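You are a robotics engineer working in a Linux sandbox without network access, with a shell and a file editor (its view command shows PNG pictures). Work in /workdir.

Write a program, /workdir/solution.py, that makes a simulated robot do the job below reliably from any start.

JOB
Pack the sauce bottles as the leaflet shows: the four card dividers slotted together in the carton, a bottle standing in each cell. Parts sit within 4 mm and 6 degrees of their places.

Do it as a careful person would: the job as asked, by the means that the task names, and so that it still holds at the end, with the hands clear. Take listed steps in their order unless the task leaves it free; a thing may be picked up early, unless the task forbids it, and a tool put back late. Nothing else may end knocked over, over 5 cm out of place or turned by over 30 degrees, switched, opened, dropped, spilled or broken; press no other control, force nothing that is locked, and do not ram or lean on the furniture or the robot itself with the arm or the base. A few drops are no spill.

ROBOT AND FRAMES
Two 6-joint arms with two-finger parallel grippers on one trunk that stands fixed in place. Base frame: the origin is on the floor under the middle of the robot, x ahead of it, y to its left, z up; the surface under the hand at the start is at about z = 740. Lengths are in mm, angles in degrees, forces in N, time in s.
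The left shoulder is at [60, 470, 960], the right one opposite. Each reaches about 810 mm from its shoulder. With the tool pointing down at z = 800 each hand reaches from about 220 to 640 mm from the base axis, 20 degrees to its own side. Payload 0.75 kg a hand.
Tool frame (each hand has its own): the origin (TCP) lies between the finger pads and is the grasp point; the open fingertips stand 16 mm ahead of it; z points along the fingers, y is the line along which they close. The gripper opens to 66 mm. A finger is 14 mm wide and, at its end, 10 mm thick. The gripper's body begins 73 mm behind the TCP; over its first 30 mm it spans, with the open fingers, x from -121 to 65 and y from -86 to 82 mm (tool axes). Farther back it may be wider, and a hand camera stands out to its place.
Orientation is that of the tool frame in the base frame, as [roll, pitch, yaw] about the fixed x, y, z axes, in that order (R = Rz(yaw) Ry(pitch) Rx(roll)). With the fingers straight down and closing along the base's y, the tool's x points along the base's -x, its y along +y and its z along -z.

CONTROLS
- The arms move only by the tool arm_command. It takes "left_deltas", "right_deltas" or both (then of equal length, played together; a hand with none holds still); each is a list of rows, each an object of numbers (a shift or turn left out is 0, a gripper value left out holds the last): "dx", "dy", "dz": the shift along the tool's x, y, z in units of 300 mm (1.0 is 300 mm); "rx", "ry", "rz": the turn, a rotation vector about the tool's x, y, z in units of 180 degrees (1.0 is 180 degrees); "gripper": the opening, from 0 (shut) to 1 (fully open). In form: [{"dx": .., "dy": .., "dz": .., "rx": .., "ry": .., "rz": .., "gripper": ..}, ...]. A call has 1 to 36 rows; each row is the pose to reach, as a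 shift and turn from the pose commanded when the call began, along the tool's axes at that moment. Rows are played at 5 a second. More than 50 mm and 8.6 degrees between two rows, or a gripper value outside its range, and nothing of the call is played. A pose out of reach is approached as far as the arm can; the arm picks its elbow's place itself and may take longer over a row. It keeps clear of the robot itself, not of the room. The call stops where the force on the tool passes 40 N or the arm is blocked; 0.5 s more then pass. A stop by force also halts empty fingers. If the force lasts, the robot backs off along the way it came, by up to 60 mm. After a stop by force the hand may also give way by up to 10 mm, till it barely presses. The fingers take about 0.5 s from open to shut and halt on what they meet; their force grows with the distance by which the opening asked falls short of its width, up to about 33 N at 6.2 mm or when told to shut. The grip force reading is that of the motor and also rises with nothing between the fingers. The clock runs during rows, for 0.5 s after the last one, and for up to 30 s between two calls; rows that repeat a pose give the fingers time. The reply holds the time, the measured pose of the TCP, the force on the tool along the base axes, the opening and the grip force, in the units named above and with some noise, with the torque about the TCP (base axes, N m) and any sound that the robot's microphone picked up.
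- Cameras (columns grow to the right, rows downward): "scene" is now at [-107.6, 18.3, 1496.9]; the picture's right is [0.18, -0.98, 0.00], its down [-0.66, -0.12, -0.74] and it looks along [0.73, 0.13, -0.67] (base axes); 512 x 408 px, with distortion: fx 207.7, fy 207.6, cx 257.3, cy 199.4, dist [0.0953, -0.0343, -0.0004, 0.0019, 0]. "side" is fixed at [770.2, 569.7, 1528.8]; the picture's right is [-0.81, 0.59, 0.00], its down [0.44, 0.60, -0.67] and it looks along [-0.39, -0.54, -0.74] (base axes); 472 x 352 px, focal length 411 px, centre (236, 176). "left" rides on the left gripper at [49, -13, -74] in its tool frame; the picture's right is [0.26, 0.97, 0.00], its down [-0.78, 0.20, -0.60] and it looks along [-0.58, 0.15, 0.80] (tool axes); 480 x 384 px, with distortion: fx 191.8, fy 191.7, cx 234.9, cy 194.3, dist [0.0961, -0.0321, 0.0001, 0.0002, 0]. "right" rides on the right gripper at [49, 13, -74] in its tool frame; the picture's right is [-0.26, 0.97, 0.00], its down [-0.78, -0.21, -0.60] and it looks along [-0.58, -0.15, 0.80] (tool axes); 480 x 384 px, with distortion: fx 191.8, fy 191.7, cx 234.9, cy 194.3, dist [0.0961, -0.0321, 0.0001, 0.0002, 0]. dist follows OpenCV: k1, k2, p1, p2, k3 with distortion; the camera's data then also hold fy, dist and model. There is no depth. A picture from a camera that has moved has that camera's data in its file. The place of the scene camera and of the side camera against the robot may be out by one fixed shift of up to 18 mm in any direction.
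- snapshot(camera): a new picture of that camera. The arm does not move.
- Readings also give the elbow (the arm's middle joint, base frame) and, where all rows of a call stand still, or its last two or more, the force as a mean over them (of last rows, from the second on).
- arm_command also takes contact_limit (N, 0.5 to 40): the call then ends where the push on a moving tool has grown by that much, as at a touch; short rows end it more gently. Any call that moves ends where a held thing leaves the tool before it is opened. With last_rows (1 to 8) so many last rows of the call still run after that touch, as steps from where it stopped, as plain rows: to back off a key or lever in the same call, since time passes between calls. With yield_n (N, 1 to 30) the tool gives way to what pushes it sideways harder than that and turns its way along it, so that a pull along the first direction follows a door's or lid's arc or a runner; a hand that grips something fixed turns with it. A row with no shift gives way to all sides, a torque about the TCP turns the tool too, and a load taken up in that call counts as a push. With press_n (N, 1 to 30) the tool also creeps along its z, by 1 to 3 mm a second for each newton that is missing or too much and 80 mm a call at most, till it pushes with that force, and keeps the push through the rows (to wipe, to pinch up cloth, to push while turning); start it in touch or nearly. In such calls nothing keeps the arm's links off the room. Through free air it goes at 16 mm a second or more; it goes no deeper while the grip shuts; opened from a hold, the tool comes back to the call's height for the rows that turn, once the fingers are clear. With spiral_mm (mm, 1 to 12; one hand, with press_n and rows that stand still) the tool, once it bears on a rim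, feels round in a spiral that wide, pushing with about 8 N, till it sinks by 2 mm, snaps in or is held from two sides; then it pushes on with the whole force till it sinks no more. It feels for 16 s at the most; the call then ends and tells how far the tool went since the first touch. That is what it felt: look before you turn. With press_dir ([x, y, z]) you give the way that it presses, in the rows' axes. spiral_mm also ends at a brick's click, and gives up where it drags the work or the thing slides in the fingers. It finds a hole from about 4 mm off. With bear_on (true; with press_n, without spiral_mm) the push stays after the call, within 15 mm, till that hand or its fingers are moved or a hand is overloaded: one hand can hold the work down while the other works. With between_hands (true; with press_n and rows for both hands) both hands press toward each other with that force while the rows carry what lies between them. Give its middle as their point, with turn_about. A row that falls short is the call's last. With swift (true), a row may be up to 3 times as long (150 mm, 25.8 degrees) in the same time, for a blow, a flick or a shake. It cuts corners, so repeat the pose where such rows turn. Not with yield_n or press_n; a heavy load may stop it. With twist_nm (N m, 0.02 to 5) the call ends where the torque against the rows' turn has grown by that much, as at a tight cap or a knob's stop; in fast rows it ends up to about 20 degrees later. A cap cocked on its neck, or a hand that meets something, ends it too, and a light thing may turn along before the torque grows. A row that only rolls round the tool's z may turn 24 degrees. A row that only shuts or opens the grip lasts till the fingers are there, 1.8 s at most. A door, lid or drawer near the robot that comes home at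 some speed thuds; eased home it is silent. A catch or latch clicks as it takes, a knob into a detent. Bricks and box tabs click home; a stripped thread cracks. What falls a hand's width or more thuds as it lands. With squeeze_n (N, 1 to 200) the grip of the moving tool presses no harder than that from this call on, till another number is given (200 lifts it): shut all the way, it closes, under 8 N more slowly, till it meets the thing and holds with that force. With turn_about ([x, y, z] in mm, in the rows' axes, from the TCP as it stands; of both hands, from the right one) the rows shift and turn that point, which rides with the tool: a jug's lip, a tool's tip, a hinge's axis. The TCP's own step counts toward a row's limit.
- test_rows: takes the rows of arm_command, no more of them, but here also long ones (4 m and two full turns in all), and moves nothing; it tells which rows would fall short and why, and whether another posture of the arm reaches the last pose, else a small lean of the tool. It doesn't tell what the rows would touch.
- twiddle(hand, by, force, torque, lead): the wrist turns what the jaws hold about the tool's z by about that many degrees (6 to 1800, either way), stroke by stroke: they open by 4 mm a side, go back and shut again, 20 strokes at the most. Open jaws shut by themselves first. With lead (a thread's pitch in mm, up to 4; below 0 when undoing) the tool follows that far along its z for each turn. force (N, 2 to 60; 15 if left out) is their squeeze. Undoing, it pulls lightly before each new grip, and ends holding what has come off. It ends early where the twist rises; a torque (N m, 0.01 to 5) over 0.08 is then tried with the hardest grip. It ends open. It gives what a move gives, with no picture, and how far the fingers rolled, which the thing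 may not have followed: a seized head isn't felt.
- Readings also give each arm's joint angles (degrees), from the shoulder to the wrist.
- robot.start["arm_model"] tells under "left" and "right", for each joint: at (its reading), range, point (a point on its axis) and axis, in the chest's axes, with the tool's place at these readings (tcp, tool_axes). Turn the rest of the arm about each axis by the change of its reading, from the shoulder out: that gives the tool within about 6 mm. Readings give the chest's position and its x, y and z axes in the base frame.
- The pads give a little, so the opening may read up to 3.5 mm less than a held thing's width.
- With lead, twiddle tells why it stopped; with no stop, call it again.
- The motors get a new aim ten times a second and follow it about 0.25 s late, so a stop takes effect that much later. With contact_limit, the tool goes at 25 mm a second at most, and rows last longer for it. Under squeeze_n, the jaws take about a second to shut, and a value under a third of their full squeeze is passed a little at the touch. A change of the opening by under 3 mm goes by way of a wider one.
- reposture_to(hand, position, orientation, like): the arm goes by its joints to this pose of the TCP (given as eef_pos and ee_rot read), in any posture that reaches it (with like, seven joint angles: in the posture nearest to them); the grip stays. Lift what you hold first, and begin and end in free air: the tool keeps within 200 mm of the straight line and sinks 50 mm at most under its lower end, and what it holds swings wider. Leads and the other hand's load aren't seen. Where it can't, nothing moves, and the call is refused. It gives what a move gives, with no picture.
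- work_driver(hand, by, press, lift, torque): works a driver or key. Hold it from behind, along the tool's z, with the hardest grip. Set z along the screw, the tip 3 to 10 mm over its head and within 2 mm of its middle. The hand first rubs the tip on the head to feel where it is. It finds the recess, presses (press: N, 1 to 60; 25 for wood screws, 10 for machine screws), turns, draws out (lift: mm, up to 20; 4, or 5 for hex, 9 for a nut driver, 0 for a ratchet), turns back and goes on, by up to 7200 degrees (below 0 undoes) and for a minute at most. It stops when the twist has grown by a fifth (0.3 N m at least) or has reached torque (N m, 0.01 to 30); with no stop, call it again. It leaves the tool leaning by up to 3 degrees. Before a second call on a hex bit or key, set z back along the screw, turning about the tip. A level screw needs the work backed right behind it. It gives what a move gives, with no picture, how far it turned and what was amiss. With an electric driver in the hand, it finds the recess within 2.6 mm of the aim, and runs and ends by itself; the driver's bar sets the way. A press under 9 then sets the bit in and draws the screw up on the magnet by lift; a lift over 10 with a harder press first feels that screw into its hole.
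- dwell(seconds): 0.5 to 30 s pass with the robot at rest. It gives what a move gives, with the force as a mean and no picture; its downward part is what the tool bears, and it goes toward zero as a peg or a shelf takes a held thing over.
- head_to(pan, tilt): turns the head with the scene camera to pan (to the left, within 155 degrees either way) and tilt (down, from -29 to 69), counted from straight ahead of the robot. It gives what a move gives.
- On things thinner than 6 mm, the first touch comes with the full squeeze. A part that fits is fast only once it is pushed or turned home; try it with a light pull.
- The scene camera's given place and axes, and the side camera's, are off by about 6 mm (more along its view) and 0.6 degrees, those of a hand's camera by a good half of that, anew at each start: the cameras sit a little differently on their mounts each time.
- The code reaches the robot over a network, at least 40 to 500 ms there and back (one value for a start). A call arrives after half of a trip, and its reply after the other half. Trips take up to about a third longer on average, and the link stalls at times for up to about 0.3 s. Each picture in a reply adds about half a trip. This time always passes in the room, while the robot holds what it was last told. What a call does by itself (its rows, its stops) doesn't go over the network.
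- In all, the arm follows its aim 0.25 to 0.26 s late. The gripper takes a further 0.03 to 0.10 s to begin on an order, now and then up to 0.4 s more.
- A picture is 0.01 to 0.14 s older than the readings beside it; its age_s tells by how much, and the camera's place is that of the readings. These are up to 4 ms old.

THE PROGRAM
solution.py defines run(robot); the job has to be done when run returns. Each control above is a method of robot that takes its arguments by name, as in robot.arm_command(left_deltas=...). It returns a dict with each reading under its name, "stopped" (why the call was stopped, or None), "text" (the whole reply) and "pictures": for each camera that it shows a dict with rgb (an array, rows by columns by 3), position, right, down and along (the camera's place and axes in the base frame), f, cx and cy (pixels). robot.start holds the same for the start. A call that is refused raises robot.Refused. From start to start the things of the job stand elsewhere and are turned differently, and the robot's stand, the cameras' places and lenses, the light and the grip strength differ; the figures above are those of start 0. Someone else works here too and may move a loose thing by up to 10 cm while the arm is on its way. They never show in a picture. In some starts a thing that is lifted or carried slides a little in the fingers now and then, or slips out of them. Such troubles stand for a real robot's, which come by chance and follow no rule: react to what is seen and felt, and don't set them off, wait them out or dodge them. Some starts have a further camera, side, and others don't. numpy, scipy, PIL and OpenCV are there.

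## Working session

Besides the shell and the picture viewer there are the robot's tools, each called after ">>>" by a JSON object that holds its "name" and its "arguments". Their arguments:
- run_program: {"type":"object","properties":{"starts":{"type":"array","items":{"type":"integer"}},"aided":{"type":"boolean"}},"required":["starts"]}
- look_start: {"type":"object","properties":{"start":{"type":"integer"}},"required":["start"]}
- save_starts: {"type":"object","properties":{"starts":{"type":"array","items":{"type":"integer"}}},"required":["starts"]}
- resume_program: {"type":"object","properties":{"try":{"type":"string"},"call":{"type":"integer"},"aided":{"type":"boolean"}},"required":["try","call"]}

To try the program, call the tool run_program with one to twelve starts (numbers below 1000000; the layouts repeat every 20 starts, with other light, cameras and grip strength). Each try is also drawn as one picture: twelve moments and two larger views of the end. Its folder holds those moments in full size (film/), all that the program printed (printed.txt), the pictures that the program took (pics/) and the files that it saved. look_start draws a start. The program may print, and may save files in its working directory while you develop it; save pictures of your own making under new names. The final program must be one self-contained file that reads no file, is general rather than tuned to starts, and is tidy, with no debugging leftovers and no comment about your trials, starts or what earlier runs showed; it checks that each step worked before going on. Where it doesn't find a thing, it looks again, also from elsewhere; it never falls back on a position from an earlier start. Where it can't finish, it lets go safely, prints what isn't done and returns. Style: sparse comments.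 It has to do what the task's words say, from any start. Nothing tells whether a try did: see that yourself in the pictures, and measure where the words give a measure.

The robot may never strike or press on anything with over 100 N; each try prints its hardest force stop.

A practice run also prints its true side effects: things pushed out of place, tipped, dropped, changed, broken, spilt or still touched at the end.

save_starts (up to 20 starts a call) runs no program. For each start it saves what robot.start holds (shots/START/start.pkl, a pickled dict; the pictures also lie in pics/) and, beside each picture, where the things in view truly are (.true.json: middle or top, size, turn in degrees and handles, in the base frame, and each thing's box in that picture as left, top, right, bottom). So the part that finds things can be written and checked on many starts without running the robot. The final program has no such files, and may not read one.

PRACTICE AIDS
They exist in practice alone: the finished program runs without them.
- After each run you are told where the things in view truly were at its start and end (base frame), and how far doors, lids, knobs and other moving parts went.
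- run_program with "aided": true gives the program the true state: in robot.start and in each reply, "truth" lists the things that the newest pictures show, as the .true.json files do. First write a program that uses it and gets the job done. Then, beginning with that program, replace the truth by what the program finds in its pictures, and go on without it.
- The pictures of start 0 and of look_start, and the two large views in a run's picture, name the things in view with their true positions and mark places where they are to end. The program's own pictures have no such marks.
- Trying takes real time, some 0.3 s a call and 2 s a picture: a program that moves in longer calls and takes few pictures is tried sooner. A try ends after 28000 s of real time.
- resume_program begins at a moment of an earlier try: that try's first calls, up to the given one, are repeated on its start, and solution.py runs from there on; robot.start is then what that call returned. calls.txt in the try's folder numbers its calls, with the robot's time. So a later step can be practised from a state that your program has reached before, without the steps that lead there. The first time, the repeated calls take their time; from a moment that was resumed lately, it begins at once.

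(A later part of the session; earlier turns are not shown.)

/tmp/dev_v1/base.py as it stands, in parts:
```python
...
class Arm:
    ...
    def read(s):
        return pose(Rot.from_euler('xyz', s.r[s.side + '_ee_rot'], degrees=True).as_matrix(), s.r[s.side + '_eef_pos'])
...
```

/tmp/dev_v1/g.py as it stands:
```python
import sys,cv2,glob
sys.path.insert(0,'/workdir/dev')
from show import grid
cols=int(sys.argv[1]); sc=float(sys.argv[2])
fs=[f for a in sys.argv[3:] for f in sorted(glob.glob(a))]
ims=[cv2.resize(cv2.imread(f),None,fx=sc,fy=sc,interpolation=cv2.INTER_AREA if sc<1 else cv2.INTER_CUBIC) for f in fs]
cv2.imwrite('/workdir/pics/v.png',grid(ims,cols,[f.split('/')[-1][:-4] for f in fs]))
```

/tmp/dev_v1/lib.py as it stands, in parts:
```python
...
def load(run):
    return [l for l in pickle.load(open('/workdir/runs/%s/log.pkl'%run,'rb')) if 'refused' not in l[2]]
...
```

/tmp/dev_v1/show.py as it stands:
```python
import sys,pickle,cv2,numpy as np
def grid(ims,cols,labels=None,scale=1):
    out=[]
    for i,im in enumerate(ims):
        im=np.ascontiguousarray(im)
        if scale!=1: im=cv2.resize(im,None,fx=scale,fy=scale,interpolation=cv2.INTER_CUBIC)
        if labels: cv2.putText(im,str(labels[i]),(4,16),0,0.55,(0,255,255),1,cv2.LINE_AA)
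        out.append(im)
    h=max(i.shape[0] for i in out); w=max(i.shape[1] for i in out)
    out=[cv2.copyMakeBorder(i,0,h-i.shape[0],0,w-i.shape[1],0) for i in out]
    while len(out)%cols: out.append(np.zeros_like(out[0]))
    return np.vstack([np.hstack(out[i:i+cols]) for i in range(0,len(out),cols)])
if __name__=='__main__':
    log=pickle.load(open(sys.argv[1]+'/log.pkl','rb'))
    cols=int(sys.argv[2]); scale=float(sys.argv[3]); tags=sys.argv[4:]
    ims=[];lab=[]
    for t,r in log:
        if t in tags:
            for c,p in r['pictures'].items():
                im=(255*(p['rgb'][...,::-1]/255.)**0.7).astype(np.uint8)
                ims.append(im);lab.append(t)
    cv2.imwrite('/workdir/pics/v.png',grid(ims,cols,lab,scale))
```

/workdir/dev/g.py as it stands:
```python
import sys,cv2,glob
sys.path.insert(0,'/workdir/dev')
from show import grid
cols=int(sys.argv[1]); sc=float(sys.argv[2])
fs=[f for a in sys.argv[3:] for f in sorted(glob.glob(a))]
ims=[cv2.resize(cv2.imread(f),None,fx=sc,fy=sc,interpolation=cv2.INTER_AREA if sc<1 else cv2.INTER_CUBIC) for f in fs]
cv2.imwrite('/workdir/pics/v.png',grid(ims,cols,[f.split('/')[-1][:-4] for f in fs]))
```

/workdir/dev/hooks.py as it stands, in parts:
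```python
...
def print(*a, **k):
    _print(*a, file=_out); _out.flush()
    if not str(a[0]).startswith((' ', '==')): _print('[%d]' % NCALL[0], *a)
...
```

```bash
cd /workdir && cat dev/hooks.py dev/lib.py dev/sub.py dev/an.py dev/tr.py
```

```text
# ---- development hooks ----
import pickle, time, traceback
np.set_printoptions(precision=2, suppress=True, linewidth=170)
LOG, VIEWS, NCALL, TRUTH = [], [], [0], [None]
_print, _out = print, open('dev.txt', 'w')
def print(*a, **k):
    _print(*a, file=_out); _out.flush()
    if not str(a[0]).startswith((' ', '==')): _print('[%d]' % NCALL[0], *a)
def overlay(view, fits, scale=2, gamma=.7):
    im = cv2.resize((255 * (view.rgb[..., ::-1] / 255.) ** gamma).astype(np.uint8), None, fx=scale, fy=scale, interpolation=cv2.INTER_CUBIC)
    m = cv2.resize(view.free, None, fx=scale, fy=scale, interpolation=cv2.INTER_NEAREST)
    cv2.drawContours(im, cv2.findContours(1 - m, cv2.RETR_LIST, cv2.CHAIN_APPROX_SIMPLE)[0], -1, (255, 120, 0), 1)
    for f in fits:
        if not hasattr(f, 'points'): continue
        uv = (view.pix(apply(f.T, f.points)) + .5) * scale - .5
        for p, w in zip(uv, f.support):
            cv2.circle(im, tuple(np.round(p * 16).astype(int).tolist()), 14, (0, 255, 0) if w > .4 else (255, 0, 255), -1, cv2.LINE_AA, 4)
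    return im
class Rec:
    def __init__(s, robot): s.r = robot; s.start = s.last = robot.start; s.Refused = robot.Refused; LOG.append(('start', {}, robot.start))
    def __getattr__(s, name):
        def f(**kw):
            try: r = getattr(s.r, name)(**kw)
            except s.Refused as e:
                LOG.append((name, kw, {'refused': str(e)})); print('REFUSED', name, e); raise
            LOG.append((name, kw, r)); NCALL[0] += 1; s.last = r if 'time_s' in r else s.last
            if r.get('stopped'): print(' STOP', NCALL[0], r['stopped'])
            return r
        return f
def flush():
    while VIEWS:
        n, v = VIEWS.pop()
        cv2.imwrite('o%03d_%s.jpg' % (n, getattr(v.eye, 'side', 'scene')), overlay(v, list(v.fits.values())), [1, 88])
def hook(cls, name):
    def deco(f):
        old = getattr(cls, name)
        setattr(cls, name, lambda *a, **k: f(old, *a, **k))
    return deco
@hook(Scene, 'view')
def _(old, s, eye):
    flush(); v = old(s, eye); v.fits = {}; VIEWS.append((NCALL[0], v)); print(' [%d] view %s' % (NCALL[0], getattr(eye, 'side', 'scene'))); return v
@hook(Scene, 'measure')
def _(old, s, view, thing):
    f = old(s, view, thing); view.fits[thing] = f
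    print('     %-8s %s sc %.2f n %3d d' % (thing.name, thing.at.round(), f.score, f.count), untwist(inv(f.guess) @ f.T).round(1))
    return f
@hook(Scene, 'read_slots')
def _(old, s, view):
    old(s, view); print('  slots', s.slots_up)
@hook(Arm, 'calibrate')
def _(old, s, view):
    old(s, view); print('  mount', s.side, s.calibrations, s.belief[s.keys[3]])
@hook(Arm, 'go')
def _(old, s, *T, **k):
    old(s, *T, **k)
    pts = apply(s.held.local(), [(0, 0, 0)]) if s.held else np.array([(0, 0, 8)])
    m = (apply(s.pose(), pts) - apply(T[-1], pts))[0]
    print(' [%d] %s go %s miss %s %.1fdeg gap %.1f F %s' % (NCALL[0], s.side[0], apply(T[-1], pts)[0].round(), m.round(1), norm(untwist(inv(T[-1]) @ s.pose())[3:]), s.gap, np.round(s.robot.last[s.side + '_force'])))
@hook(Arm, 'grip')
def _(old, s, o, **k):
    old(s, o, **k); print(' [%d] %s grip %s gap %.1f' % (NCALL[0], s.side[0], o, s.gap))
for _n in ('survey', 'take_card', 'put_card', 'check_card', 'reseat', 'draw_carton', 'take_bottle', 'set_down', 'put_bottle', 'inspect', 'recover'):
    def _mk(n):
        @hook(Packer, n)
        def _(old, s, *a):
            print('==', n, [getattr(x, 'side', None) or (x.at.round() if isinstance(x, Thing) else x) for x in a], 't=%.0f' % s.robot.last['time_s'])
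            r = old(s, *a)
            if n == 'put_card': print('   trail', s.left.drag.round(2).tolist())
            return r
    _mk(_n)
_run = run
def run(robot):
    try: _run(Rec(robot))
    except Exception: print('CRASH ' + ' | '.join(l.strip() for l in traceback.format_exc().split('\n') if '^' not in l and 'lambda' not in l)[-330:])
    finally:
        flush(); pickle.dump(LOG, open('log.pkl', 'wb'))
import os, sys, pickle
sys.path.insert(0,'/workdir/dev')
from show import grid
exec(open('/workdir/clean.py').read())
_h=open('/workdir/dev/hooks.py').read(); exec(_h[_h.index('def overlay'):_h.index('class Rec')])
np.set_printoptions(precision=2, suppress=True, linewidth=170)
def load(run):
    return [l for l in pickle.load(open('/workdir/runs/%s/log.pkl'%run,'rb')) if 'refused' not in l[2]]
def pic(log,n):
    return log[n][2]['pictures'][log[n][1]['camera']]
def big(rgb,s=3,gamma=.7):
    return cv2.resize((255*(rgb[...,::-1]/255.)**gamma).astype(np.uint8),None,fx=s,fy=s,interpolation=cv2.INTER_CUBIC)
def mount(side,v=np.zeros(6)):
    k=1 if side=='left' else -1
    return pose(Rotation.from_euler("xyz", [-36.67, 0, 90 - 14.85 * k], degrees=True).as_matrix(),[48.6, -12.9 * k, -73.9])@twist(v)
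def dots(im,view,X,s,col=(0,255,0)):
    for p in (view.pix(X[X[:,2]>5])+.5)*s-.5: cv2.circle(im,tuple(np.round(np.clip(p,-1e4,1e4)*16).astype(int).tolist()),12,col,-1,cv2.LINE_AA,4)
def held(run,s,a,b,kind):
    log=load(run); K=Kinematics(log[0][2],s); print(run,s)
    for n in range(a,b+1):
        name,kw,r=log[n]
        if s+'_eef_pos' not in r: continue
        T=pose(Rotation.from_euler('xyz',r[s+'_ee_rot'],degrees=True).as_matrix(),r[s+'_eef_pos'])
        c=[t for t in r.get('truth',[]) if kind in t['name'] and 'holder' not in t['name'] and 'carton' not in t['name']]
        if not c: continue
        t=min(c,key=lambda t:norm(np.subtract(t['centre'],T[:3,3]-[0,0,40])))
        print(' ',n,'st %.0f'%K.stretch(T),t['centre'],'d',apply(inv(T),t['centre']).round(),t['tilt'],'F',np.round(r[s+'_force']),'gap',r[s+'_finger_gap'],r['time_s'])
def sub(f,a,b):
    f='/workdir/dev/'+f; s=open(f).read(); assert s.count(a)==1,(f,a[:60],s.count(a)); open(f,'w').write(s.replace(a,b))
def between(f,a,b,new):
    """replaces from the start of a up to (not including) b"""
    f='/workdir/dev/'+f; s=open(f).read(); assert s.count(a)==1,(f,a,s.count(a)); i=s.index(a); j=s.index(b,i+1) if b else len(s); open(f,'w').write(s[:i]+new+s[j:])
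"""summary of runs: final offsets, troubles, moved things, in-hand corrections"""
import sys,glob,re,pickle,numpy as np
from numpy.linalg import norm
def kind(t):
    n=t['name']
    return 'box' if 'carton' in n else 'rack' if 'holder' in n else 'card' if 'card' in n else 'bot' if 'sauce' in n else n
for d in [d for a in sys.argv[1:] for d in sorted(glob.glob('/workdir/runs/'+a),key=lambda s:(s.split('/')[-1][:3],int(s.split('start')[-1])))]:
    try: log=[l for l in pickle.load(open(d+'/log.pkl','rb')) if 'refused' not in l[2]]
    except Exception as e: print(d,'no log'); continue
    out=[]; last={}
    # last sight of packed things, in the carton frame
    fin={}
    for n,(name,kw,r) in enumerate(log):
        tr=r.get('truth') or []
        box=[t for t in tr if kind(t)=='box']
        for t in tr:
            k=kind(t)
            if k in('box','rack','leaflet'):
                if k in last and norm(np.subtract(t['centre'],last[k])[:2])>12: out.append('%s moved %d@%d'%(k,norm(np.subtract(t['centre'],last[k])[:2]),n))
                last[k]=t['centre']
            if k=='bot' and t['tilt']>50 and 'lying' not in last: out.append('bottle lying@%d %s'%(n,t['centre'])); last['lying']=1
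            if k=='card' and 50<t['tilt']<130 and 'flat' not in last: out.append('card flat@%d %s'%(n,t['centre'])); last['flat']=1
        if not box: continue
        box=box[0]; yaw=(box['yaw']+45)%90-45; c,s=np.cos(np.radians(yaw)),np.sin(np.radians(yaw))
        for t in tr:
            dd=np.subtract(t['centre'],box['centre']); x,y=c*dd[0]+s*dd[1],-s*dd[0]+c*dd[1]
            if max(abs(x),abs(y))>70 or t['centre'][2]>800: continue
            if kind(t)=='bot':
                key=('b',round(x/46),round(y/46)); fin.setdefault(key,[]).append((x-46*key[1],y-46*key[2],t['centre'][2]-792,t['tilt']))
            if kind(t)=='card':
                key=('c',round(x/23),round(y/23)); fin.setdefault(key,[]).append((x-23*key[1],y-23*key[2],t['centre'][2]-784,min(t['tilt'],180-t['tilt'])))
    offs={k:np.mean(v[-3:],0) for k,v in fin.items()}
    txt=open(d+'/dev.txt').read(); held=False; step=''
    for line in txt.split('\n'):
        m=re.match(r' \[(\d+)\]',line)
        if m: n=int(m[1])
        if line.startswith('=='): step=line.split()[1]
        m=re.match(r'     (\w+) +\[(.*?)\] sc ([\d.]+) n +(\d+) d \[(.*?)\]',line)
        if m and float(m[3])>.5:
            dv=np.array(m[5].split(),float); z=float(m[2].split()[2])
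            if z>800 and (norm(dv[:3])>5 or norm(dv[3:])>4): out.append('%s inhand@%d %.0fmm %.0fdeg'%(m[1],n,norm(dv[:3]),norm(dv[3:])))
        m=re.match(r' \[(\d+)\] (\w) go \[(.*?)\] miss \[(.*?)\]',line)
        if m and norm(np.array(m[4].split(),float))>9: out.append('miss@%d %.0f'%(n,norm(np.array(m[4].split(),float))))
        if line and not line.startswith((' ','==')): out.append('"%s"@%d'%(line[:60],n))
        if step in('draw_carton','set_down','reseat') and line.startswith('=='): out.append('%s@%d'%(step,n))
    f=lambda k:sorted([round(float(norm(v[:3])),1) for kk,v in offs.items() if kk[0]==k],reverse=True)
    print(d.split('/')[-1],'calls',len(log),'| cards',len(f('c')),f('c')[:2],'bottles',len(f('b')),f('b')[:3],'tilt',max([v[3] for v in offs.values()]+[0]).round() if offs else '','|','; '.join(out))
import pickle,sys,numpy as np
np.set_printoptions(precision=1,suppress=True,linewidth=160)
log=pickle.load(open(sys.argv[1]+'/log.pkl','rb')); log=[l for l in log if 'refused' not in l[2]]
a,b=int(sys.argv[2]),int(sys.argv[3]); kind=sys.argv[4] if len(sys.argv)>4 else 'card'
for n in range(a,b+1):
    name,kw,r=log[n]; tr=r.get('truth') or []
    box=[t for t in tr if 'carton' in t['name']]
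    if not box: print(n,name,'-'); continue
    box=box[0]; yaw=(box['yaw']+45)%90-45; c,s=np.cos(np.radians(yaw)),np.sin(np.radians(yaw)); out=[]
    for t in tr:
        if kind in t['name'] and 'carton' not in t['name'] and 'holder' not in t['name']:
            d=np.subtract(t['centre'],box['centre'])
            if np.hypot(*d[:2])<70: out.append('(%.1f %.1f z%.0f y%d t%d)'%(c*d[0]+s*d[1],-s*d[0]+c*d[1],t['centre'][2],(t['yaw']-yaw+45)%90-45,t['tilt']))
    print(n,name[:8],box['centre'][:2],yaw,*out)
```

```bash
cd /workdir && python dev/an.py '013*' && sed -n 1,140p runs/013_start20/dev.txt | cut -c1-150
```

```text
013_start20 calls 114 | cards 0 [] bottles 0 [] tilt  | card flat@51 [255.0, 392.0, 1068.0]; miss@26 12; miss@27 12; miss@28 12; miss@32 14; miss@33 10; miss@36 13; miss@37 11; divider inhand@41 26mm 19deg; miss@42 11; miss@45 13; miss@46 12; miss@47 9; "Trouble: the divider doesn't go in."@47; "Trouble: the carton isn't where it was."@57; "Trouble: the carton isn't where it was."@67; "Trouble: the carton isn't where it was."@76; "Trouble: the carton isn't where it was."@85; "Trouble: the carton isn't where it was."@94; "Not done: 4 of the 4 dividers and 9 of the 9 bottles are not"@94; set_down@96; miss@100 11; miss@102 9; miss@104 10; "Trouble: the divider isn't where it was."@108
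013_start36 calls 352 | cards 4 [1.3, 1.1] bottles 9 [2.8, 2.6, 1.7] tilt 0.0 | reseat@214; "Trouble: the right arm stopped: the held thing left the tool"@264; "Done: four dividers and nine bottles are in the carton."@350
013_start56 calls 320 | cards 4 [1.3, 1.2] bottles 9 [2.7, 2.6, 1.4] tilt 0.0 | "Done: four dividers and nine bottles are in the carton."@318
013_start1021 calls 370 | cards 4 [1.0, 1.0] bottles 9 [3.0, 2.2, 2.2] tilt 0.0 | "Trouble: the left arm stopped: the held thing left the tool."@111; miss@115 17; miss@120 16; miss@122 17; miss@124 15; miss@125 11; miss@126 10; miss@128 13; "Trouble: the fingers have landed on something."@128; miss@130 12; miss@137 11; miss@139 11; miss@232 10; "Done: four dividers and nine bottles are in the carton."@368
013_start2042 calls 496 | cards 4 [1.2, 0.6] bottles 9 [3.2, 3.2, 2.4] tilt 0.0 | box moved 49@15; draw_carton@6; divider inhand@80 7mm 1deg; "Trouble: the left arm stopped: the held thing left the tool."@126; miss@130 20; miss@135 18; miss@137 16; miss@139 16; miss@140 12; miss@141 16; miss@142 9; miss@143 15; "Trouble: the fingers have landed on something."@143; miss@145 16; miss@150 11; miss@152 11; miss@154 11; "Trouble: the fingers have landed on something."@158; miss@160 10; bottle inhand@191 6mm 4deg; set_down@222; "Trouble: the left arm stopped: the held thing left the tool."@249; bottle inhand@280 11mm 8deg; set_down@335; bottle inhand@462 5mm 0deg; "Done: four dividers and nine bottles are in the carton."@494
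013_start3063 calls 299 | cards 4 [0.6, 0.6] bottles 9 [2.0, 1.3, 1.2] tilt 0.0 | "Done: four dividers and nine bottles are in the carton."@297
013_start4084 calls 367 | cards 4 [0.9, 0.8] bottles 9 [2.1, 1.5, 1.4] tilt 0.0 | reseat@237; miss@329 14; reseat@342; "Done: four dividers and nine bottles are in the carton."@365
013_start5105 calls 293 | cards 4 [0.6, 0.6] bottles 9 [2.6, 2.5, 2.2] tilt 0.0 | "Done: four dividers and nine bottles are in the carton."@291
013_start6126 calls 333 | cards 4 [0.8, 0.8] bottles 9 [2.2, 2.2, 2.1] tilt 0.0 | reseat@242; bottle inhand@274 6mm 0deg; bottle inhand@274 15mm 10deg; "Done: four dividers and nine bottles are in the carton."@331
013_start7147 calls 306 | cards 4 [1.4, 1.2] bottles 9 [2.8, 2.5, 2.4] tilt 0.0 | "Done: four dividers and nine bottles are in the carton."@304
== survey [] t=0
  mount left 1 [0.41 1.06 0.51 0.01 0.05 0.19]
  mount right 1 [-1.76 -3.75 -6.03  0.14 -0.13 -0.16]
 [4] view scene
     carton   [450. 340. 740.] sc 0.22 n 761 d [  8.2   9.  -29.6  -0.6   0.3  -2.2]
     carton   [435. 105. 740.] sc 0.72 n 797 d [-3.2  0.1 12.1  0.1 -0.3 -0.8]
     carton   [435. 105. 740.] sc 0.72 n 797 d [-3.2  0.1 12.1  0.1 -0.3 -0.8]
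     rack     [435. 330. 740.] sc 0.26 n 684 d [-17.4  19.9   0.4   0.1   0.1   5.4]
     rack     [435. 330. 740.] sc 0.70 n 909 d [-0.5  7.2 -1.8  0.1 -0.1  6.1]
     rack     [425. 100. 740.] sc 0.26 n 377 d [ 6.9 -0.1  0.2  0.2 -0.   0.6]
     rack     [425. 100. 740.] sc 0.17 n 186 d [ 4.1 12.5  0.5  0.1 -0.   0. ]
     rack     [675. -10. 740.] sc 0.13 n 684 d [17.4 43.   0.7  0.2 -0.1  7. ]
     rack     [675. -10. 740.] sc 0.28 n 312 d [-14.2 -78.4  -4.   -0.4   0.1   1.9]
     rack     [690. 265. 740.] sc 0.17 n 629 d [  7.7 -21.3   0.5  -0.   -0.    8.5]
     rack     [690. 265. 740.] sc 0.17 n 516 d [24.8 82.9  4.5  0.5  0.   2.7]
     rack     [435. 330. 740.] sc 0.70 n 909 d [-0.5  7.2 -1.8  0.1 -0.1  6.1]
     rack     [435. 330. 740.] sc 0.69 n 909 d [-0.4  7.1 -1.8  0.1 -0.1  6.1]
     bottle   [ 340. -234.  740.] sc 0.80 n 179 d [ 5.4 -1.3 -1.5  0.1 -0.1  0. ]
     bottle   [289. 173. 740.] sc 0.85 n 178 d [ 1.   3.4 -0.3  0.   0.  -0. ]
     bottle   [255. -67. 740.] sc 0.79 n 179 d [ 2.  -1.7 -1.6  0.  -0.1  0. ]
     bottle   [251. 102. 740.] sc 0.81 n 175 d [ 1.2  0.6 -1.2  0.  -0.1 -0. ]
     bottle   [278.  17. 740.] sc 0.87 n 178 d [-0.8  0.1 -0.6  0.  -0.  -0. ]
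     bottle   [ 334. -109.  740.] sc 0.84 n 177 d [ 1.7 -3.3 -0.6 -0.  -0.  -0. ]
     bottle   [ 405. -187.  740.] sc 0.80 n 179 d [ 3.  -3.9 -0.4  0.  -0.  -0. ]
     bottle   [489. -99. 740.] sc 0.85 n 180 d [ 2.6 -0.9 -0.7  0.  -0.  -0. ]
     bottle   [ 590. -175.  740.] sc 0.89 n 180 d [ 5.1 -2.1 -0.3 -0.  -0.   0. ]
 [5] l go [446. 343. 933.] miss [-1.2 -0.5 -1.5] 0.2deg gap 66.1 F [-8. -0. -0.]
  mount left 1 [0.41 1.06 0.51 0.01 0.05 0.19]
 [6] view left
     rack     [434. 331. 740.] sc 0.51 n 647 d [-7.6 -1.   4.1  1.2  0.3  1.7]
     rack     [434. 331. 740.] sc 0.51 n 647 d [-6.8 -0.5  3.8  1.6 -0.5  1.6]
  slots [1, 2]
     carton   [422. 109. 740.] sc 0.10 n 472 d [-4.1  1.  -1.   0.2 -0.2 -1. ]
     carton   [422. 109. 740.] sc 0.15 n 545 d [-5.5 18.3  0.5 -0.   0.2  3.9]
== take_card [] t=15
 [7] l go [409. 342. 877.] miss [ 3.2 -0.1 -0.6] 0.2deg gap 28.0 F [ 8. -1. -2.]
 [8] view left
     rack     [430. 333. 740.] sc 0.57 n 622 d [-3.6 -0.2 -1.   0.5 -1.5  0.2]
     rack     [430. 333. 740.] sc 0.57 n 622 d [-3.8 -0.3 -1.   0.5 -1.5  0.2]
 [9] l go [411. 345. 844.] miss [ 0.1  0.5 -1.2] 0.3deg gap 28.0 F [ 1. -1.  3.]
 [10] view left
     rack     [432. 337. 740.] sc 0.56 n 482 d [-1.5 -0.  -0.3  0.1 -0.2  0.1]
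     rack     [432. 337. 740.] sc 0.56 n 481 d [-1.8 -0.1 -0.3  0.1 -0.2  0.1]
 [11] l go [411. 346. 816.] miss [-0.2  0.7 -0.9] 0.1deg gap 28.0 F [ 0. -1.  4.]
 [12] l grip 0 gap 1.9
 [13] l go [411. 347. 784.] miss [ 0.7  1.3 -0.8] 0.4deg gap 1.9 F [ 0. -1. -5.]
 [14] l go [411. 348. 866.] miss [-1.1  1.9  1.3] 0.7deg gap 1.9 F [ 1. -0. -4.]
== put_card [] t=28
 [15] r go [ 338.  -65. 1027.] miss [-0.8 -0.7 -2.5] 0.4deg gap 66.2 F [-4. -6. -1.]
 [16] l go [445. 118. 866.] miss [ 1.4 -0.9  0.7] 0.6deg gap 1.9 F [-6.  6.  0.]
 [17] view left
     carton   [423. 112. 740.] sc 0.07 n 421 d [ 3.3 -0.7  1.2 -0.1 -0.4 -0. ]
     carton   [423. 112. 740.] sc 0.95 n 555 d [ 22.6 -30.6  -0.2  -1.1   0.5  -1.2]
  mount right 2 [-1.83 -3.67 -6.09  0.19 -0.11 -0.21]
 [18] view right
     carton   [448.  94. 740.] sc 0.86 n 587 d [15.4  3.2 -7.1 -1.  -1.   1.2]
     divider  [446. 125. 868.] sc 0.58 n 166 d [ 0.4 -0.1  0.7 -0.  -0.6  0.1]
     divider  [446. 125. 868.] sc 0.58 n 166 d [ 0.4 -0.1  0.6 -0.  -0.7  0.1]
 [19] l go [474. 104. 834.] miss [ 0.1 -1.4  7.9] 0.4deg gap 2.0 F [-11.   6.   6.]
 [20] view left
     carton   [452.  99. 740.] sc 0.88 n 426 d [ 3.5 -6.4 -1.4 -0.6 -0.  -0.5]
  mount right 3 [-1.81 -3.64 -6.12  0.2  -0.12 -0.23]
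 [21] view right
     carton   [455.  97. 740.] sc 0.69 n 518 d [ 4.  -5.2 -0.7 -0.4 -0.5 -0.8]
     carton   [455.  97. 740.] sc 0.90 n 514 d [ 4.7 -5.7 -0.6 -0.2  0.  -0.7]
     divider  [474. 105. 844.] sc 0.51 n 164 d [2.7 0.3 1.3 0.  0.9 0. ]
     divider  [474. 105. 844.] sc 0.52 n 164 d [2.6 0.2 1.4 0.  1.4 0.1]
 [22] l go [483.  99. 834.] miss [-1.5 -3.7  6.4] 0.4deg gap 2.1 F [-11.   5.   6.]
 [23] l go [483.  99. 834.] miss [-0.6 -3.7  4.4] 0.6deg gap 2.0 F [ 1. -3.  9.]
 [24] l go [483.  99. 834.] miss [-0.4 -4.4  4.4] 0.7deg gap 1.9 F [ 1. -3. 10.]
 [25] l go [483.  99. 834.] miss [-0.5 -3.1  3.6] 0.4deg gap 2.0 F [ 2. -4.  8.]
 [26] l go [483.  99. 817.] miss [ 1.3 -5.5 10.9] 1.4deg gap 2.0 F [ 1. -2. 14.]
 [27] l go [483.  99. 817.] miss [ 0.9 -5.4 11.1] 1.3deg gap 1.9 F [ 9. -6.  6.]
 [28] l go [483.  99. 817.] miss [ 1.3 -5.4 10.6] 1.3deg gap 1.9 F [ 9. -6.  6.]
 [29] l go [483.  99. 834.] miss [ 0.4  3.1 -1.8] 0.4deg gap 1.9 F [ 0.  0. -4.]
 [30] view left
     carton   [461.  94. 740.] sc 0.68 n 397 d [-1.7  9.9  1.3  0.6  0.3 -0.9]
     carton   [461.  94. 740.] sc 0.81 n 397 d [-1.9 11.4  1.3  0.2  0.4 -0.6]
 [31] view right
     carton   [458. 104. 740.] sc 0.86 n 496 d [ 2.9 -2.   0.2 -0.1 -0.  -0.3]
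     divider  [486. 102. 832.] sc 0.31 n 150 d [-14.5  -0.   -0.5  -0.    6.9  -0.2]
     divider  [486. 102. 832.] sc 0.49 n 153 d [-21.7   0.1   3.3   0.   14.8  -0. ]
 [32] l go [482. 108. 834.] miss [ 6.2  3.8 11.4] 1.0deg gap 1.9 F [ 6. -1.  8.]
 [33] l go [482. 108. 834.] miss [ 5.2 -1.   8.4] 1.5deg gap 2.4 F [ 2. -0. 11.]
 [34] l go [482. 108. 834.] miss [ 3.8 -1.7  7.8] 1.2deg gap 2.1 F [-6.  4.  6.]
 [35] l go [482. 108. 834.] miss [ 3.7 -1.5  7.1] 1.2deg gap 2.1 F [ 4. -1. 10.]
 [36] l go [482. 108. 817.] miss [ 3.5 -6.6 10.4] 1.9deg gap 2.1 F [ 3. -2. 12.]
 [37] l go [482. 108. 817.] miss [ 3.3 -6.3  8.8] 1.5deg gap 1.8 F [ 7. -6.  3.]
 [38] l go [482. 108. 817.] miss [-0.8 -4.   6.6] 0.9deg gap 1.8 F [ 9. -5.  2.]
 [39] l go [482. 108. 834.] miss [-2.3  0.3 -3.3] 0.4deg gap 1.8 F [-0.  0. -5.]
 [40] view left
     carton   [459. 104. 740.] sc 0.64 n 293 d [-3.1 10.3  0.6  0.5  0.1  0.6]
     carton   [459. 104. 740.] sc 0.65 n 292 d [-3.1 10.5  0.6  0.   0.2  0.7]
 [41] view right
     carton   [457. 108. 740.] sc 0.71 n 493 d [-2.7  7.9  0.8  0.3  0.1  1. ]
     divider  [481. 107. 832.] sc 0.21 n 131 d [-12.2  -0.4   2.6  -0.    5.2  -0.1]
     divider  [481. 107. 832.] sc 0.51 n 136 d [-25.9   0.1   1.4   0.2  19.4  -0.1]
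 [42] l go [478. 116. 834.] miss [4.6 2.8 9.2] 0.8deg gap 1.8 F [ 5. -1.  4.]
 [43] l go [478. 116. 834.] miss [ 4.4 -0.2  6.5] 1.0deg gap 1.9 F [ 0.  2. 10.]
 [44] l go [478. 116. 834.] miss [-1.  -0.6 -2.1] 0.4deg gap 1.9 F [0. 0. 5.]
 [45] l go [478. 116. 817.] miss [ 2.5 -4.  11.8] 1.3deg gap 1.9 F [-4.  3. 13.]
 [46] l go [478. 116. 817.] miss [ 2.7 -4.8 11. ] 1.3deg gap 2.2 F [ 6. -1.  5.]
 [47] l go [478. 116. 817.] miss [ 2.4 -2.6  8.8] 1.3deg gap 2.2 F [ 7. -2.  2.]
Trouble: the divider doesn't go in.
== recover [] t=95
 [48] l grip 0 gap 2.2
 [49] l go [480. 114. 868.] miss [-3.1 -1.  -3.2] 0.8deg gap 2.2 F [ 2. -0. -4.]
 [50] r grip 66.0 gap 66.2
== survey [] t=99
 [51] l go [ 225.  400. 1044.] miss [-0.1 -0.5  0.4] 0.5deg gap 2.2 F [ 0. -1. -2.]
 [52] r go [ 280. -380. 1082.] miss [-0.6 -0.1 -1.9] 0.2deg gap 66.2 F [-1.  1. -4.]
 [54] view scene
     carton   [456. 111. 740.] sc 0.21 n 789 d [-9.6 11.2 -5.1  0.2  0.4 -1.1]
     carton   [456. 111. 740.] sc 0.67 n 799 d [-25.   21.6   1.4   0.1   0.    1.8]
     rack     [432. 339. 740.] sc 0.54 n 787 d [ 0.7 -0.   0.2 -0.   0.   0.1]
     rack     [432. 339. 740.] sc 0.55 n 786 d [ 1.2 -0.1  0.4 -0.   0.   0.5]
     rack     [420. 125. 740.] sc 0.59 n 501 d [10.3 -0.7  0.3 -0.   0.  -0.7]
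     rack     [420. 125. 740.] sc 0.07 n 257 d [-2.7 34.1  0.2  0.   0.  -0.2]
     rack     [435. 345. 740.] sc 0.23 n 741 d [-24.4  14.1   0.   -0.    0.    5. ]
     rack     [435. 345. 740.] sc 0.55 n 786 d [ 7.2  0.6  0.4 -0.   0.   6.8]
     rack     [670.   0. 740.] sc 0.21 n 930 d [-25.1 -31.8   0.5  -0.    0.    0.5]
     rack     [670.   0. 740.] sc 0.28 n 537 d [-15.7 -72.4  -1.2  -0.1   0.    1.7]
     rack     [690. 280. 740.] sc 0.19 n 639 d [-13.5  20.8   0.4  -0.    0.    3.5]
     rack     [690. 280. 740.] sc 0.19 n 415 d [29.4 80.1  1.9  0.2  0.  -0.8]
     rack     [352. 259. 740.] sc 0.19 n 646 d [-5.9 43.8  0.1 -0.   0.   2.6]
     rack     [352. 299. 740.] sc 0.53 n 786 d [-66.5  56.7   0.8  -0.    0.    0.5]
     rack     [352. 339. 740.] sc 0.54 n 786 d [-30.1  72.8   0.7  -0.    0.    0.5]
     rack     [352. 379. 740.] sc 0.33 n 817 d [ 5.  43.   0.2  0.   0.  -0.6]
     rack     [352. 419. 740.] sc 0.33 n 816 d [41.1 59.1 -0.1  0.   0.  -0.8]
     rack     [392. 259. 740.] sc 0.21 n 763 d [-23.6   3.8   0.2  -0.    0.   -2.7]
     rack     [392. 299. 740.] sc 0.54 n 786 d [-50.8  20.3   0.7  -0.    0.    0.5]
     rack     [392. 339. 740.] sc 0.55 n 786 d [-14.4  36.4   0.5  -0.    0.    0.5]
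     rack     [392. 379. 740.] sc 0.33 n 816 d [20.7  6.7  0.   0.   0.  -0.6]
     rack     [392. 419. 740.] sc 0.54 n 786 d [58.3 68.5  0.1  0.   0.   0.4]
     rack     [432. 259. 740.] sc 0.54 n 775 d [-70.9 -32.4   0.6  -0.    0.    0.7]
     rack     [432. 299. 740.] sc 0.55 n 786 d [-35.  -16.2   0.6  -0.    0.    0.5]
     rack     [432. 339. 740.] sc 0.55 n 786 d [ 1.3 -0.1  0.4 -0.   0.   0.5]
     rack     [432. 379. 740.] sc 0.54 n 786 d [37.7 16.   0.2 -0.   0.   0.5]
     rack     [432. 419. 740.] sc 0.54 n 785 d [73.9 32.1 -0.  -0.  -0.   0.4]
     rack     [472. 259. 740.] sc 0.24 n 710 d [ -1.3 -66.6   0.   -0.   -0.    3. ]
```

```bash
cd /workdir && python dev/tr.py runs/013_start20 0 52 card; ls runs/013_start20 | head -60; python dev/g.py 3 0.6 runs/013_start20/o006_left.jpg runs/013_start20/o008_left.jpg runs/013_start20/o017_left.jpg runs/013_start20/o018_right.jpg runs/013_start20/o021_right.jpg runs/013_start20/o031_right.jpg
```

```text
0 start -
1 reposture_to -
2 reposture_to -
3 head_to -
4 snapshot -
5 arm_command -
6 snapshot -
7 arm_command -
8 snapshot -
9 arm_command -
10 snapshot -
11 arm_command -
12 arm_comm [461.0, 103.0] 13.0
13 arm_comm [461.0, 103.0] 13.0
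14 arm_comm [461.0, 103.0] 13.0
15 arm_comm [461.0, 103.0] 13.0
16 arm_comm [461.0, 103.0] 13.0 (-1.9 27.1 z906 y1 t1)
17 snapshot [461.0, 103.0] 13.0 (-1.0 26.9 z906 y1 t1)
18 snapshot [461.0, 103.0] 13.0 (-1.2 25.9 z907 y1 t1)
19 arm_comm [467.0, 98.0] 12.0 (17.0 7.6 z880 y2 t2)
20 snapshot [467.0, 98.0] 12.0 (17.9 7.4 z880 y2 t2)
21 snapshot [467.0, 98.0] 12.0 (17.9 7.4 z880 y2 t2)
22 arm_comm [470.0, 98.0] 12.0 (19.8 1.9 z876 y1 t5)
23 arm_comm [470.0, 99.0] 12.0 (20.8 1.7 z875 y1 t6)
24 arm_comm [470.0, 98.0] 12.0 (21.0 2.7 z875 y0 t6)
25 arm_comm [470.0, 100.0] 12.0 (20.8 1.7 z874 y0 t7)
26 arm_comm [470.0, 102.0] 12.0 (20.8 1.7 z865 y1 t13)
27 arm_comm [470.0, 103.0] 11.0 (20.6 1.1 z865 y1 t14)
28 arm_comm [470.0, 103.0] 11.0 (21.6 0.9 z865 y1 t14)
29 arm_comm [467.0, 107.0] 12.0 (24.4 4.0 z870 y0 t15)
30 snapshot [467.0, 107.0] 12.0 (25.6 4.8 z870 y0 t15)
31 snapshot [467.0, 107.0] 12.0 (25.6 4.8 z871 y0 t15)
32 arm_comm [468.0, 105.0] 11.0 (27.8 6.8 z882 y1 t1)
33 arm_comm [469.0, 105.0] 11.0 (25.3 4.3 z879 y0 t3)
34 arm_comm [468.0, 105.0] 11.0 (24.1 3.5 z878 y0 t4)
35 arm_comm [468.0, 105.0] 11.0 (24.1 3.5 z878 y0 t4)
36 arm_comm [468.0, 109.0] 11.0 (22.9 2.7 z865 y-1 t14)
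37 arm_comm [466.0, 111.0] 12.0 (23.7 1.1 z863 y-1 t16)
38 arm_comm [463.0, 115.0] 12.0 (22.6 0.3 z861 y-1 t18)
39 arm_comm [461.0, 117.0] 12.0 (24.0 2.1 z868 y-1 t19)
40 snapshot [461.0, 117.0] 12.0 (24.0 2.1 z869 y-1 t19)
41 snapshot [461.0, 117.0] 12.0 (24.0 2.1 z869 y-1 t19)
42 arm_comm [462.0, 117.0] 12.0 (24.4 4.0 z880 y0 t2)
43 arm_comm [462.0, 117.0] 12.0 (24.0 2.1 z878 y0 t4)
44 arm_comm [462.0, 121.0] 13.0 (18.2 -1.1 z869 y-1 t5)
45 arm_comm [462.0, 118.0] 13.0 (20.2 -1.6 z866 y-1 t3)
46 arm_comm [464.0, 116.0] 13.0 (19.2 -1.4 z865 y-1 t2)
47 arm_comm [464.0, 116.0] 14.0 (19.4 -0.7 z864 y-1 t1)
48 arm_comm [463.0, 116.0] 14.0 (20.4 -1.0 z864 y-1 t1)
49 arm_comm [463.0, 116.0] 14.0 (18.2 -1.4 z901 y-2 t1)
50 arm_comm [463.0, 116.0] 14.0 (18.2 -1.4 z902 y-1 t1)
51 arm_comm [463.0, 116.0] 14.0
52 arm_comm [463.0, 116.0] 14.0
calls.txt
dev.txt
film
film.png
log.pkl
o004_scene.jpg
o006_left.jpg
o008_left.jpg
o010_left.jpg
o017_left.jpg
o018_right.jpg
o020_left.jpg
o021_right.jpg
o030_left.jpg
o031_right.jpg
o040_left.jpg
o041_right.jpg
o054_scene.jpg
o057_left.jpg
o064_scene.jpg
o067_left.jpg
o073_scene.jpg
o076_left.jpg
o082_scene.jpg
o085_left.jpg
o091_scene.jpg
o094_left.jpg
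o099_left.jpg
o108_left.jpg
pics
printed.txt
solution.py
```

View /workdir/pics/v.png

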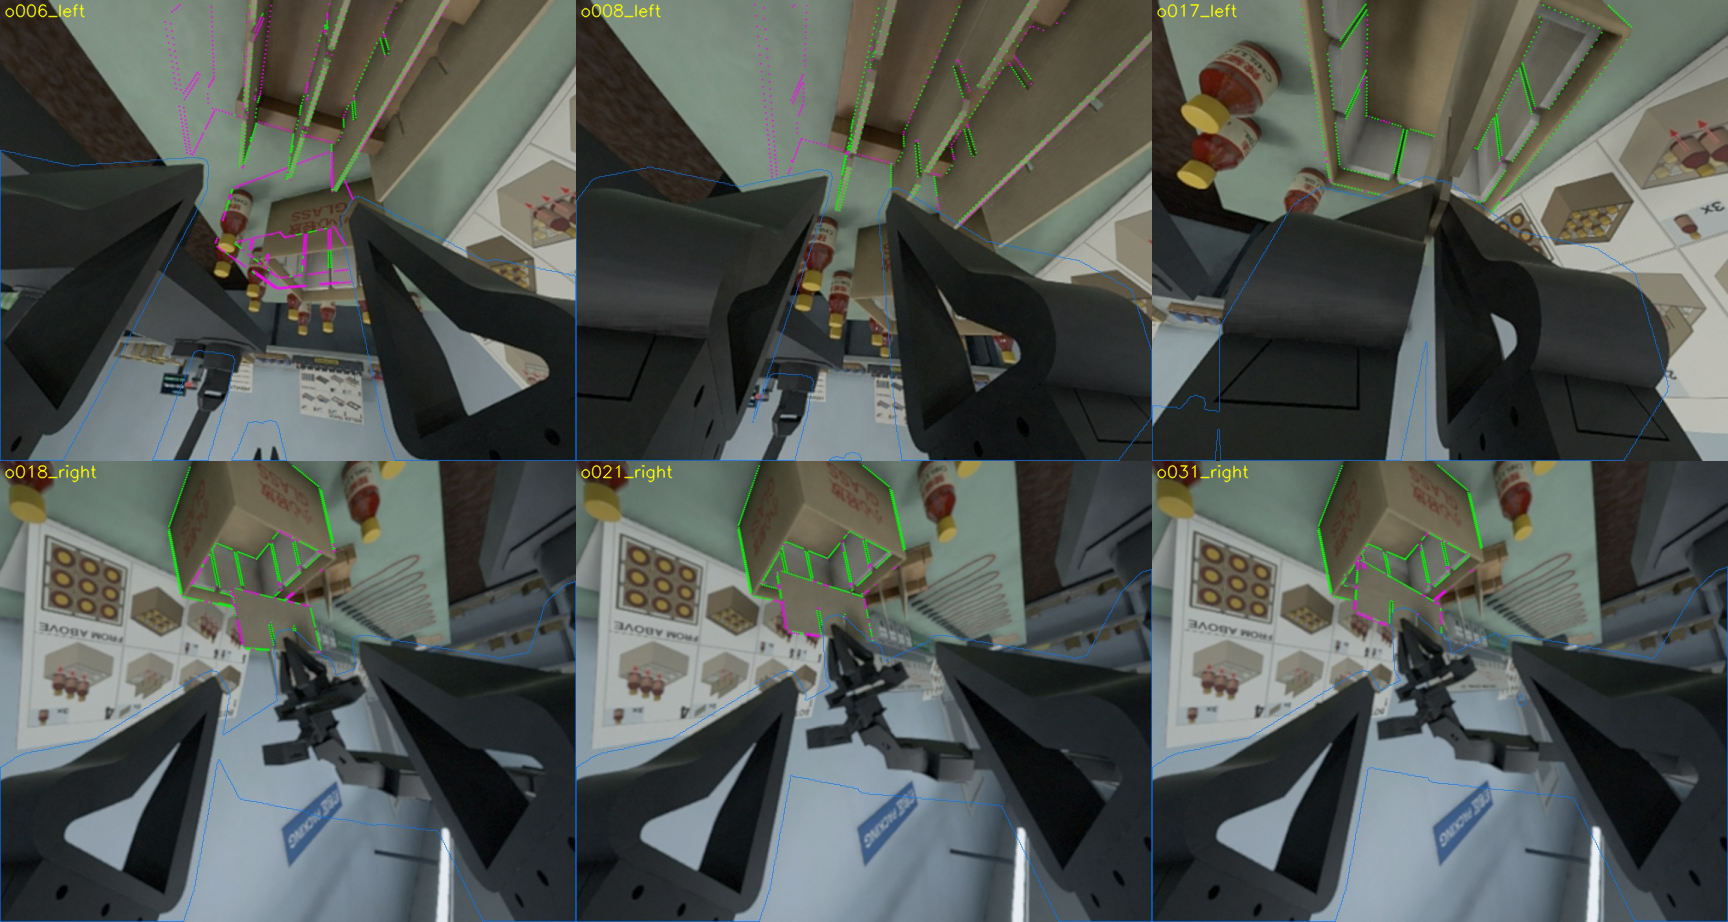

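```bash
cd /workdir && python - <<'E'
exec(open('/workdir/dev/lib.py').read())
log=load('013_start20')
for n in (0,4,6,8,10,12,13,14,17,54):
    r=log[n][2]; print(n,log[n][0],r.get('time_s'),[(t['name'][:14],t['centre'],t['yaw']) for t in (r.get('truth') or []) if 'sauce' not in t['name'] and 'leaf' not in t['name']])
E
python dev/g.py 2 0.8 runs/013_start20/o004_scene.jpg runs/013_start20/o054_scene.jpg; cat runs/013_start20/printed.txt | tail -30 | cut -c1-250
```

```text
0 start 0.0 []
4 snapshot None []
6 snapshot None []
8 snapshot None []
10 snapshot None []
12 arm_command 23.7 [('bottle carton', [461.0, 103.0, 792.0], -167.0), ('card divider', [412.0, 357.0, 786.0], -114.0), ('card divider', [453.0, 339.0, 786.0], -114.0), ('card divider', [495.0, 320.0, 786.0], -114.0), ('card divider', [536.0, 302.0, 786.0], -114.0), ('divider holder', [474.0, 329.0, 755.0], -114.0), ('barrel plug', [484.0, 471.0, 746.0], -90.0)]
13 arm_command 25.4 [('bottle carton', [461.0, 103.0, 792.0], -167.0), ('card divider', [413.0, 359.0, 823.0], -114.0), ('card divider', [453.0, 339.0, 786.0], -114.0), ('card divider', [494.0, 320.0, 786.0], -114.0), ('card divider', [535.0, 302.0, 786.0], -114.0), ('divider holder', [473.0, 330.0, 755.0], -114.0), ('barrel plug', [484.0, 471.0, 746.0], -90.0)]
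14 arm_command 27.6 [('bottle carton', [461.0, 103.0, 792.0], -167.0), ('card divider', [412.0, 360.0, 906.0], -113.0), ('card divider', [453.0, 339.0, 786.0], -114.0), ('card divider', [494.0, 320.0, 786.0], -114.0), ('card divider', [535.0, 302.0, 786.0], -114.0), ('divider holder', [473.0, 330.0, 755.0], -114.0), ('barrel plug', [484.0, 471.0, 746.0], -90.0)]
17 snapshot None [('bottle carton', [461.0, 103.0, 792.0], -167.0), ('card divider', [454.0, 129.0, 906.0], -76.0), ('card divider', [453.0, 339.0, 786.0], -114.0), ('card divider', [494.0, 320.0, 786.0], -114.0), ('card divider', [535.0, 302.0, 786.0], -114.0), ('divider holder', [473.0, 330.0, 755.0], -114.0)]
[47] Trouble: the divider doesn't go in.
[57] Trouble: the carton isn't where it was.
[67] Trouble: the carton isn't where it was.
[76] Trouble: the carton isn't where it was.
[85] Trouble: the carton isn't where it was.
[94] Trouble: the carton isn't where it was.
[94] Not done: 4 of the 4 dividers and 9 of the 9 bottles are not in their places.
[108] Trouble: the divider isn't where it was.Traceback (most recent call last):
  File "<stdin>", line 4, in <module>
KeyError: 'yaw'
```

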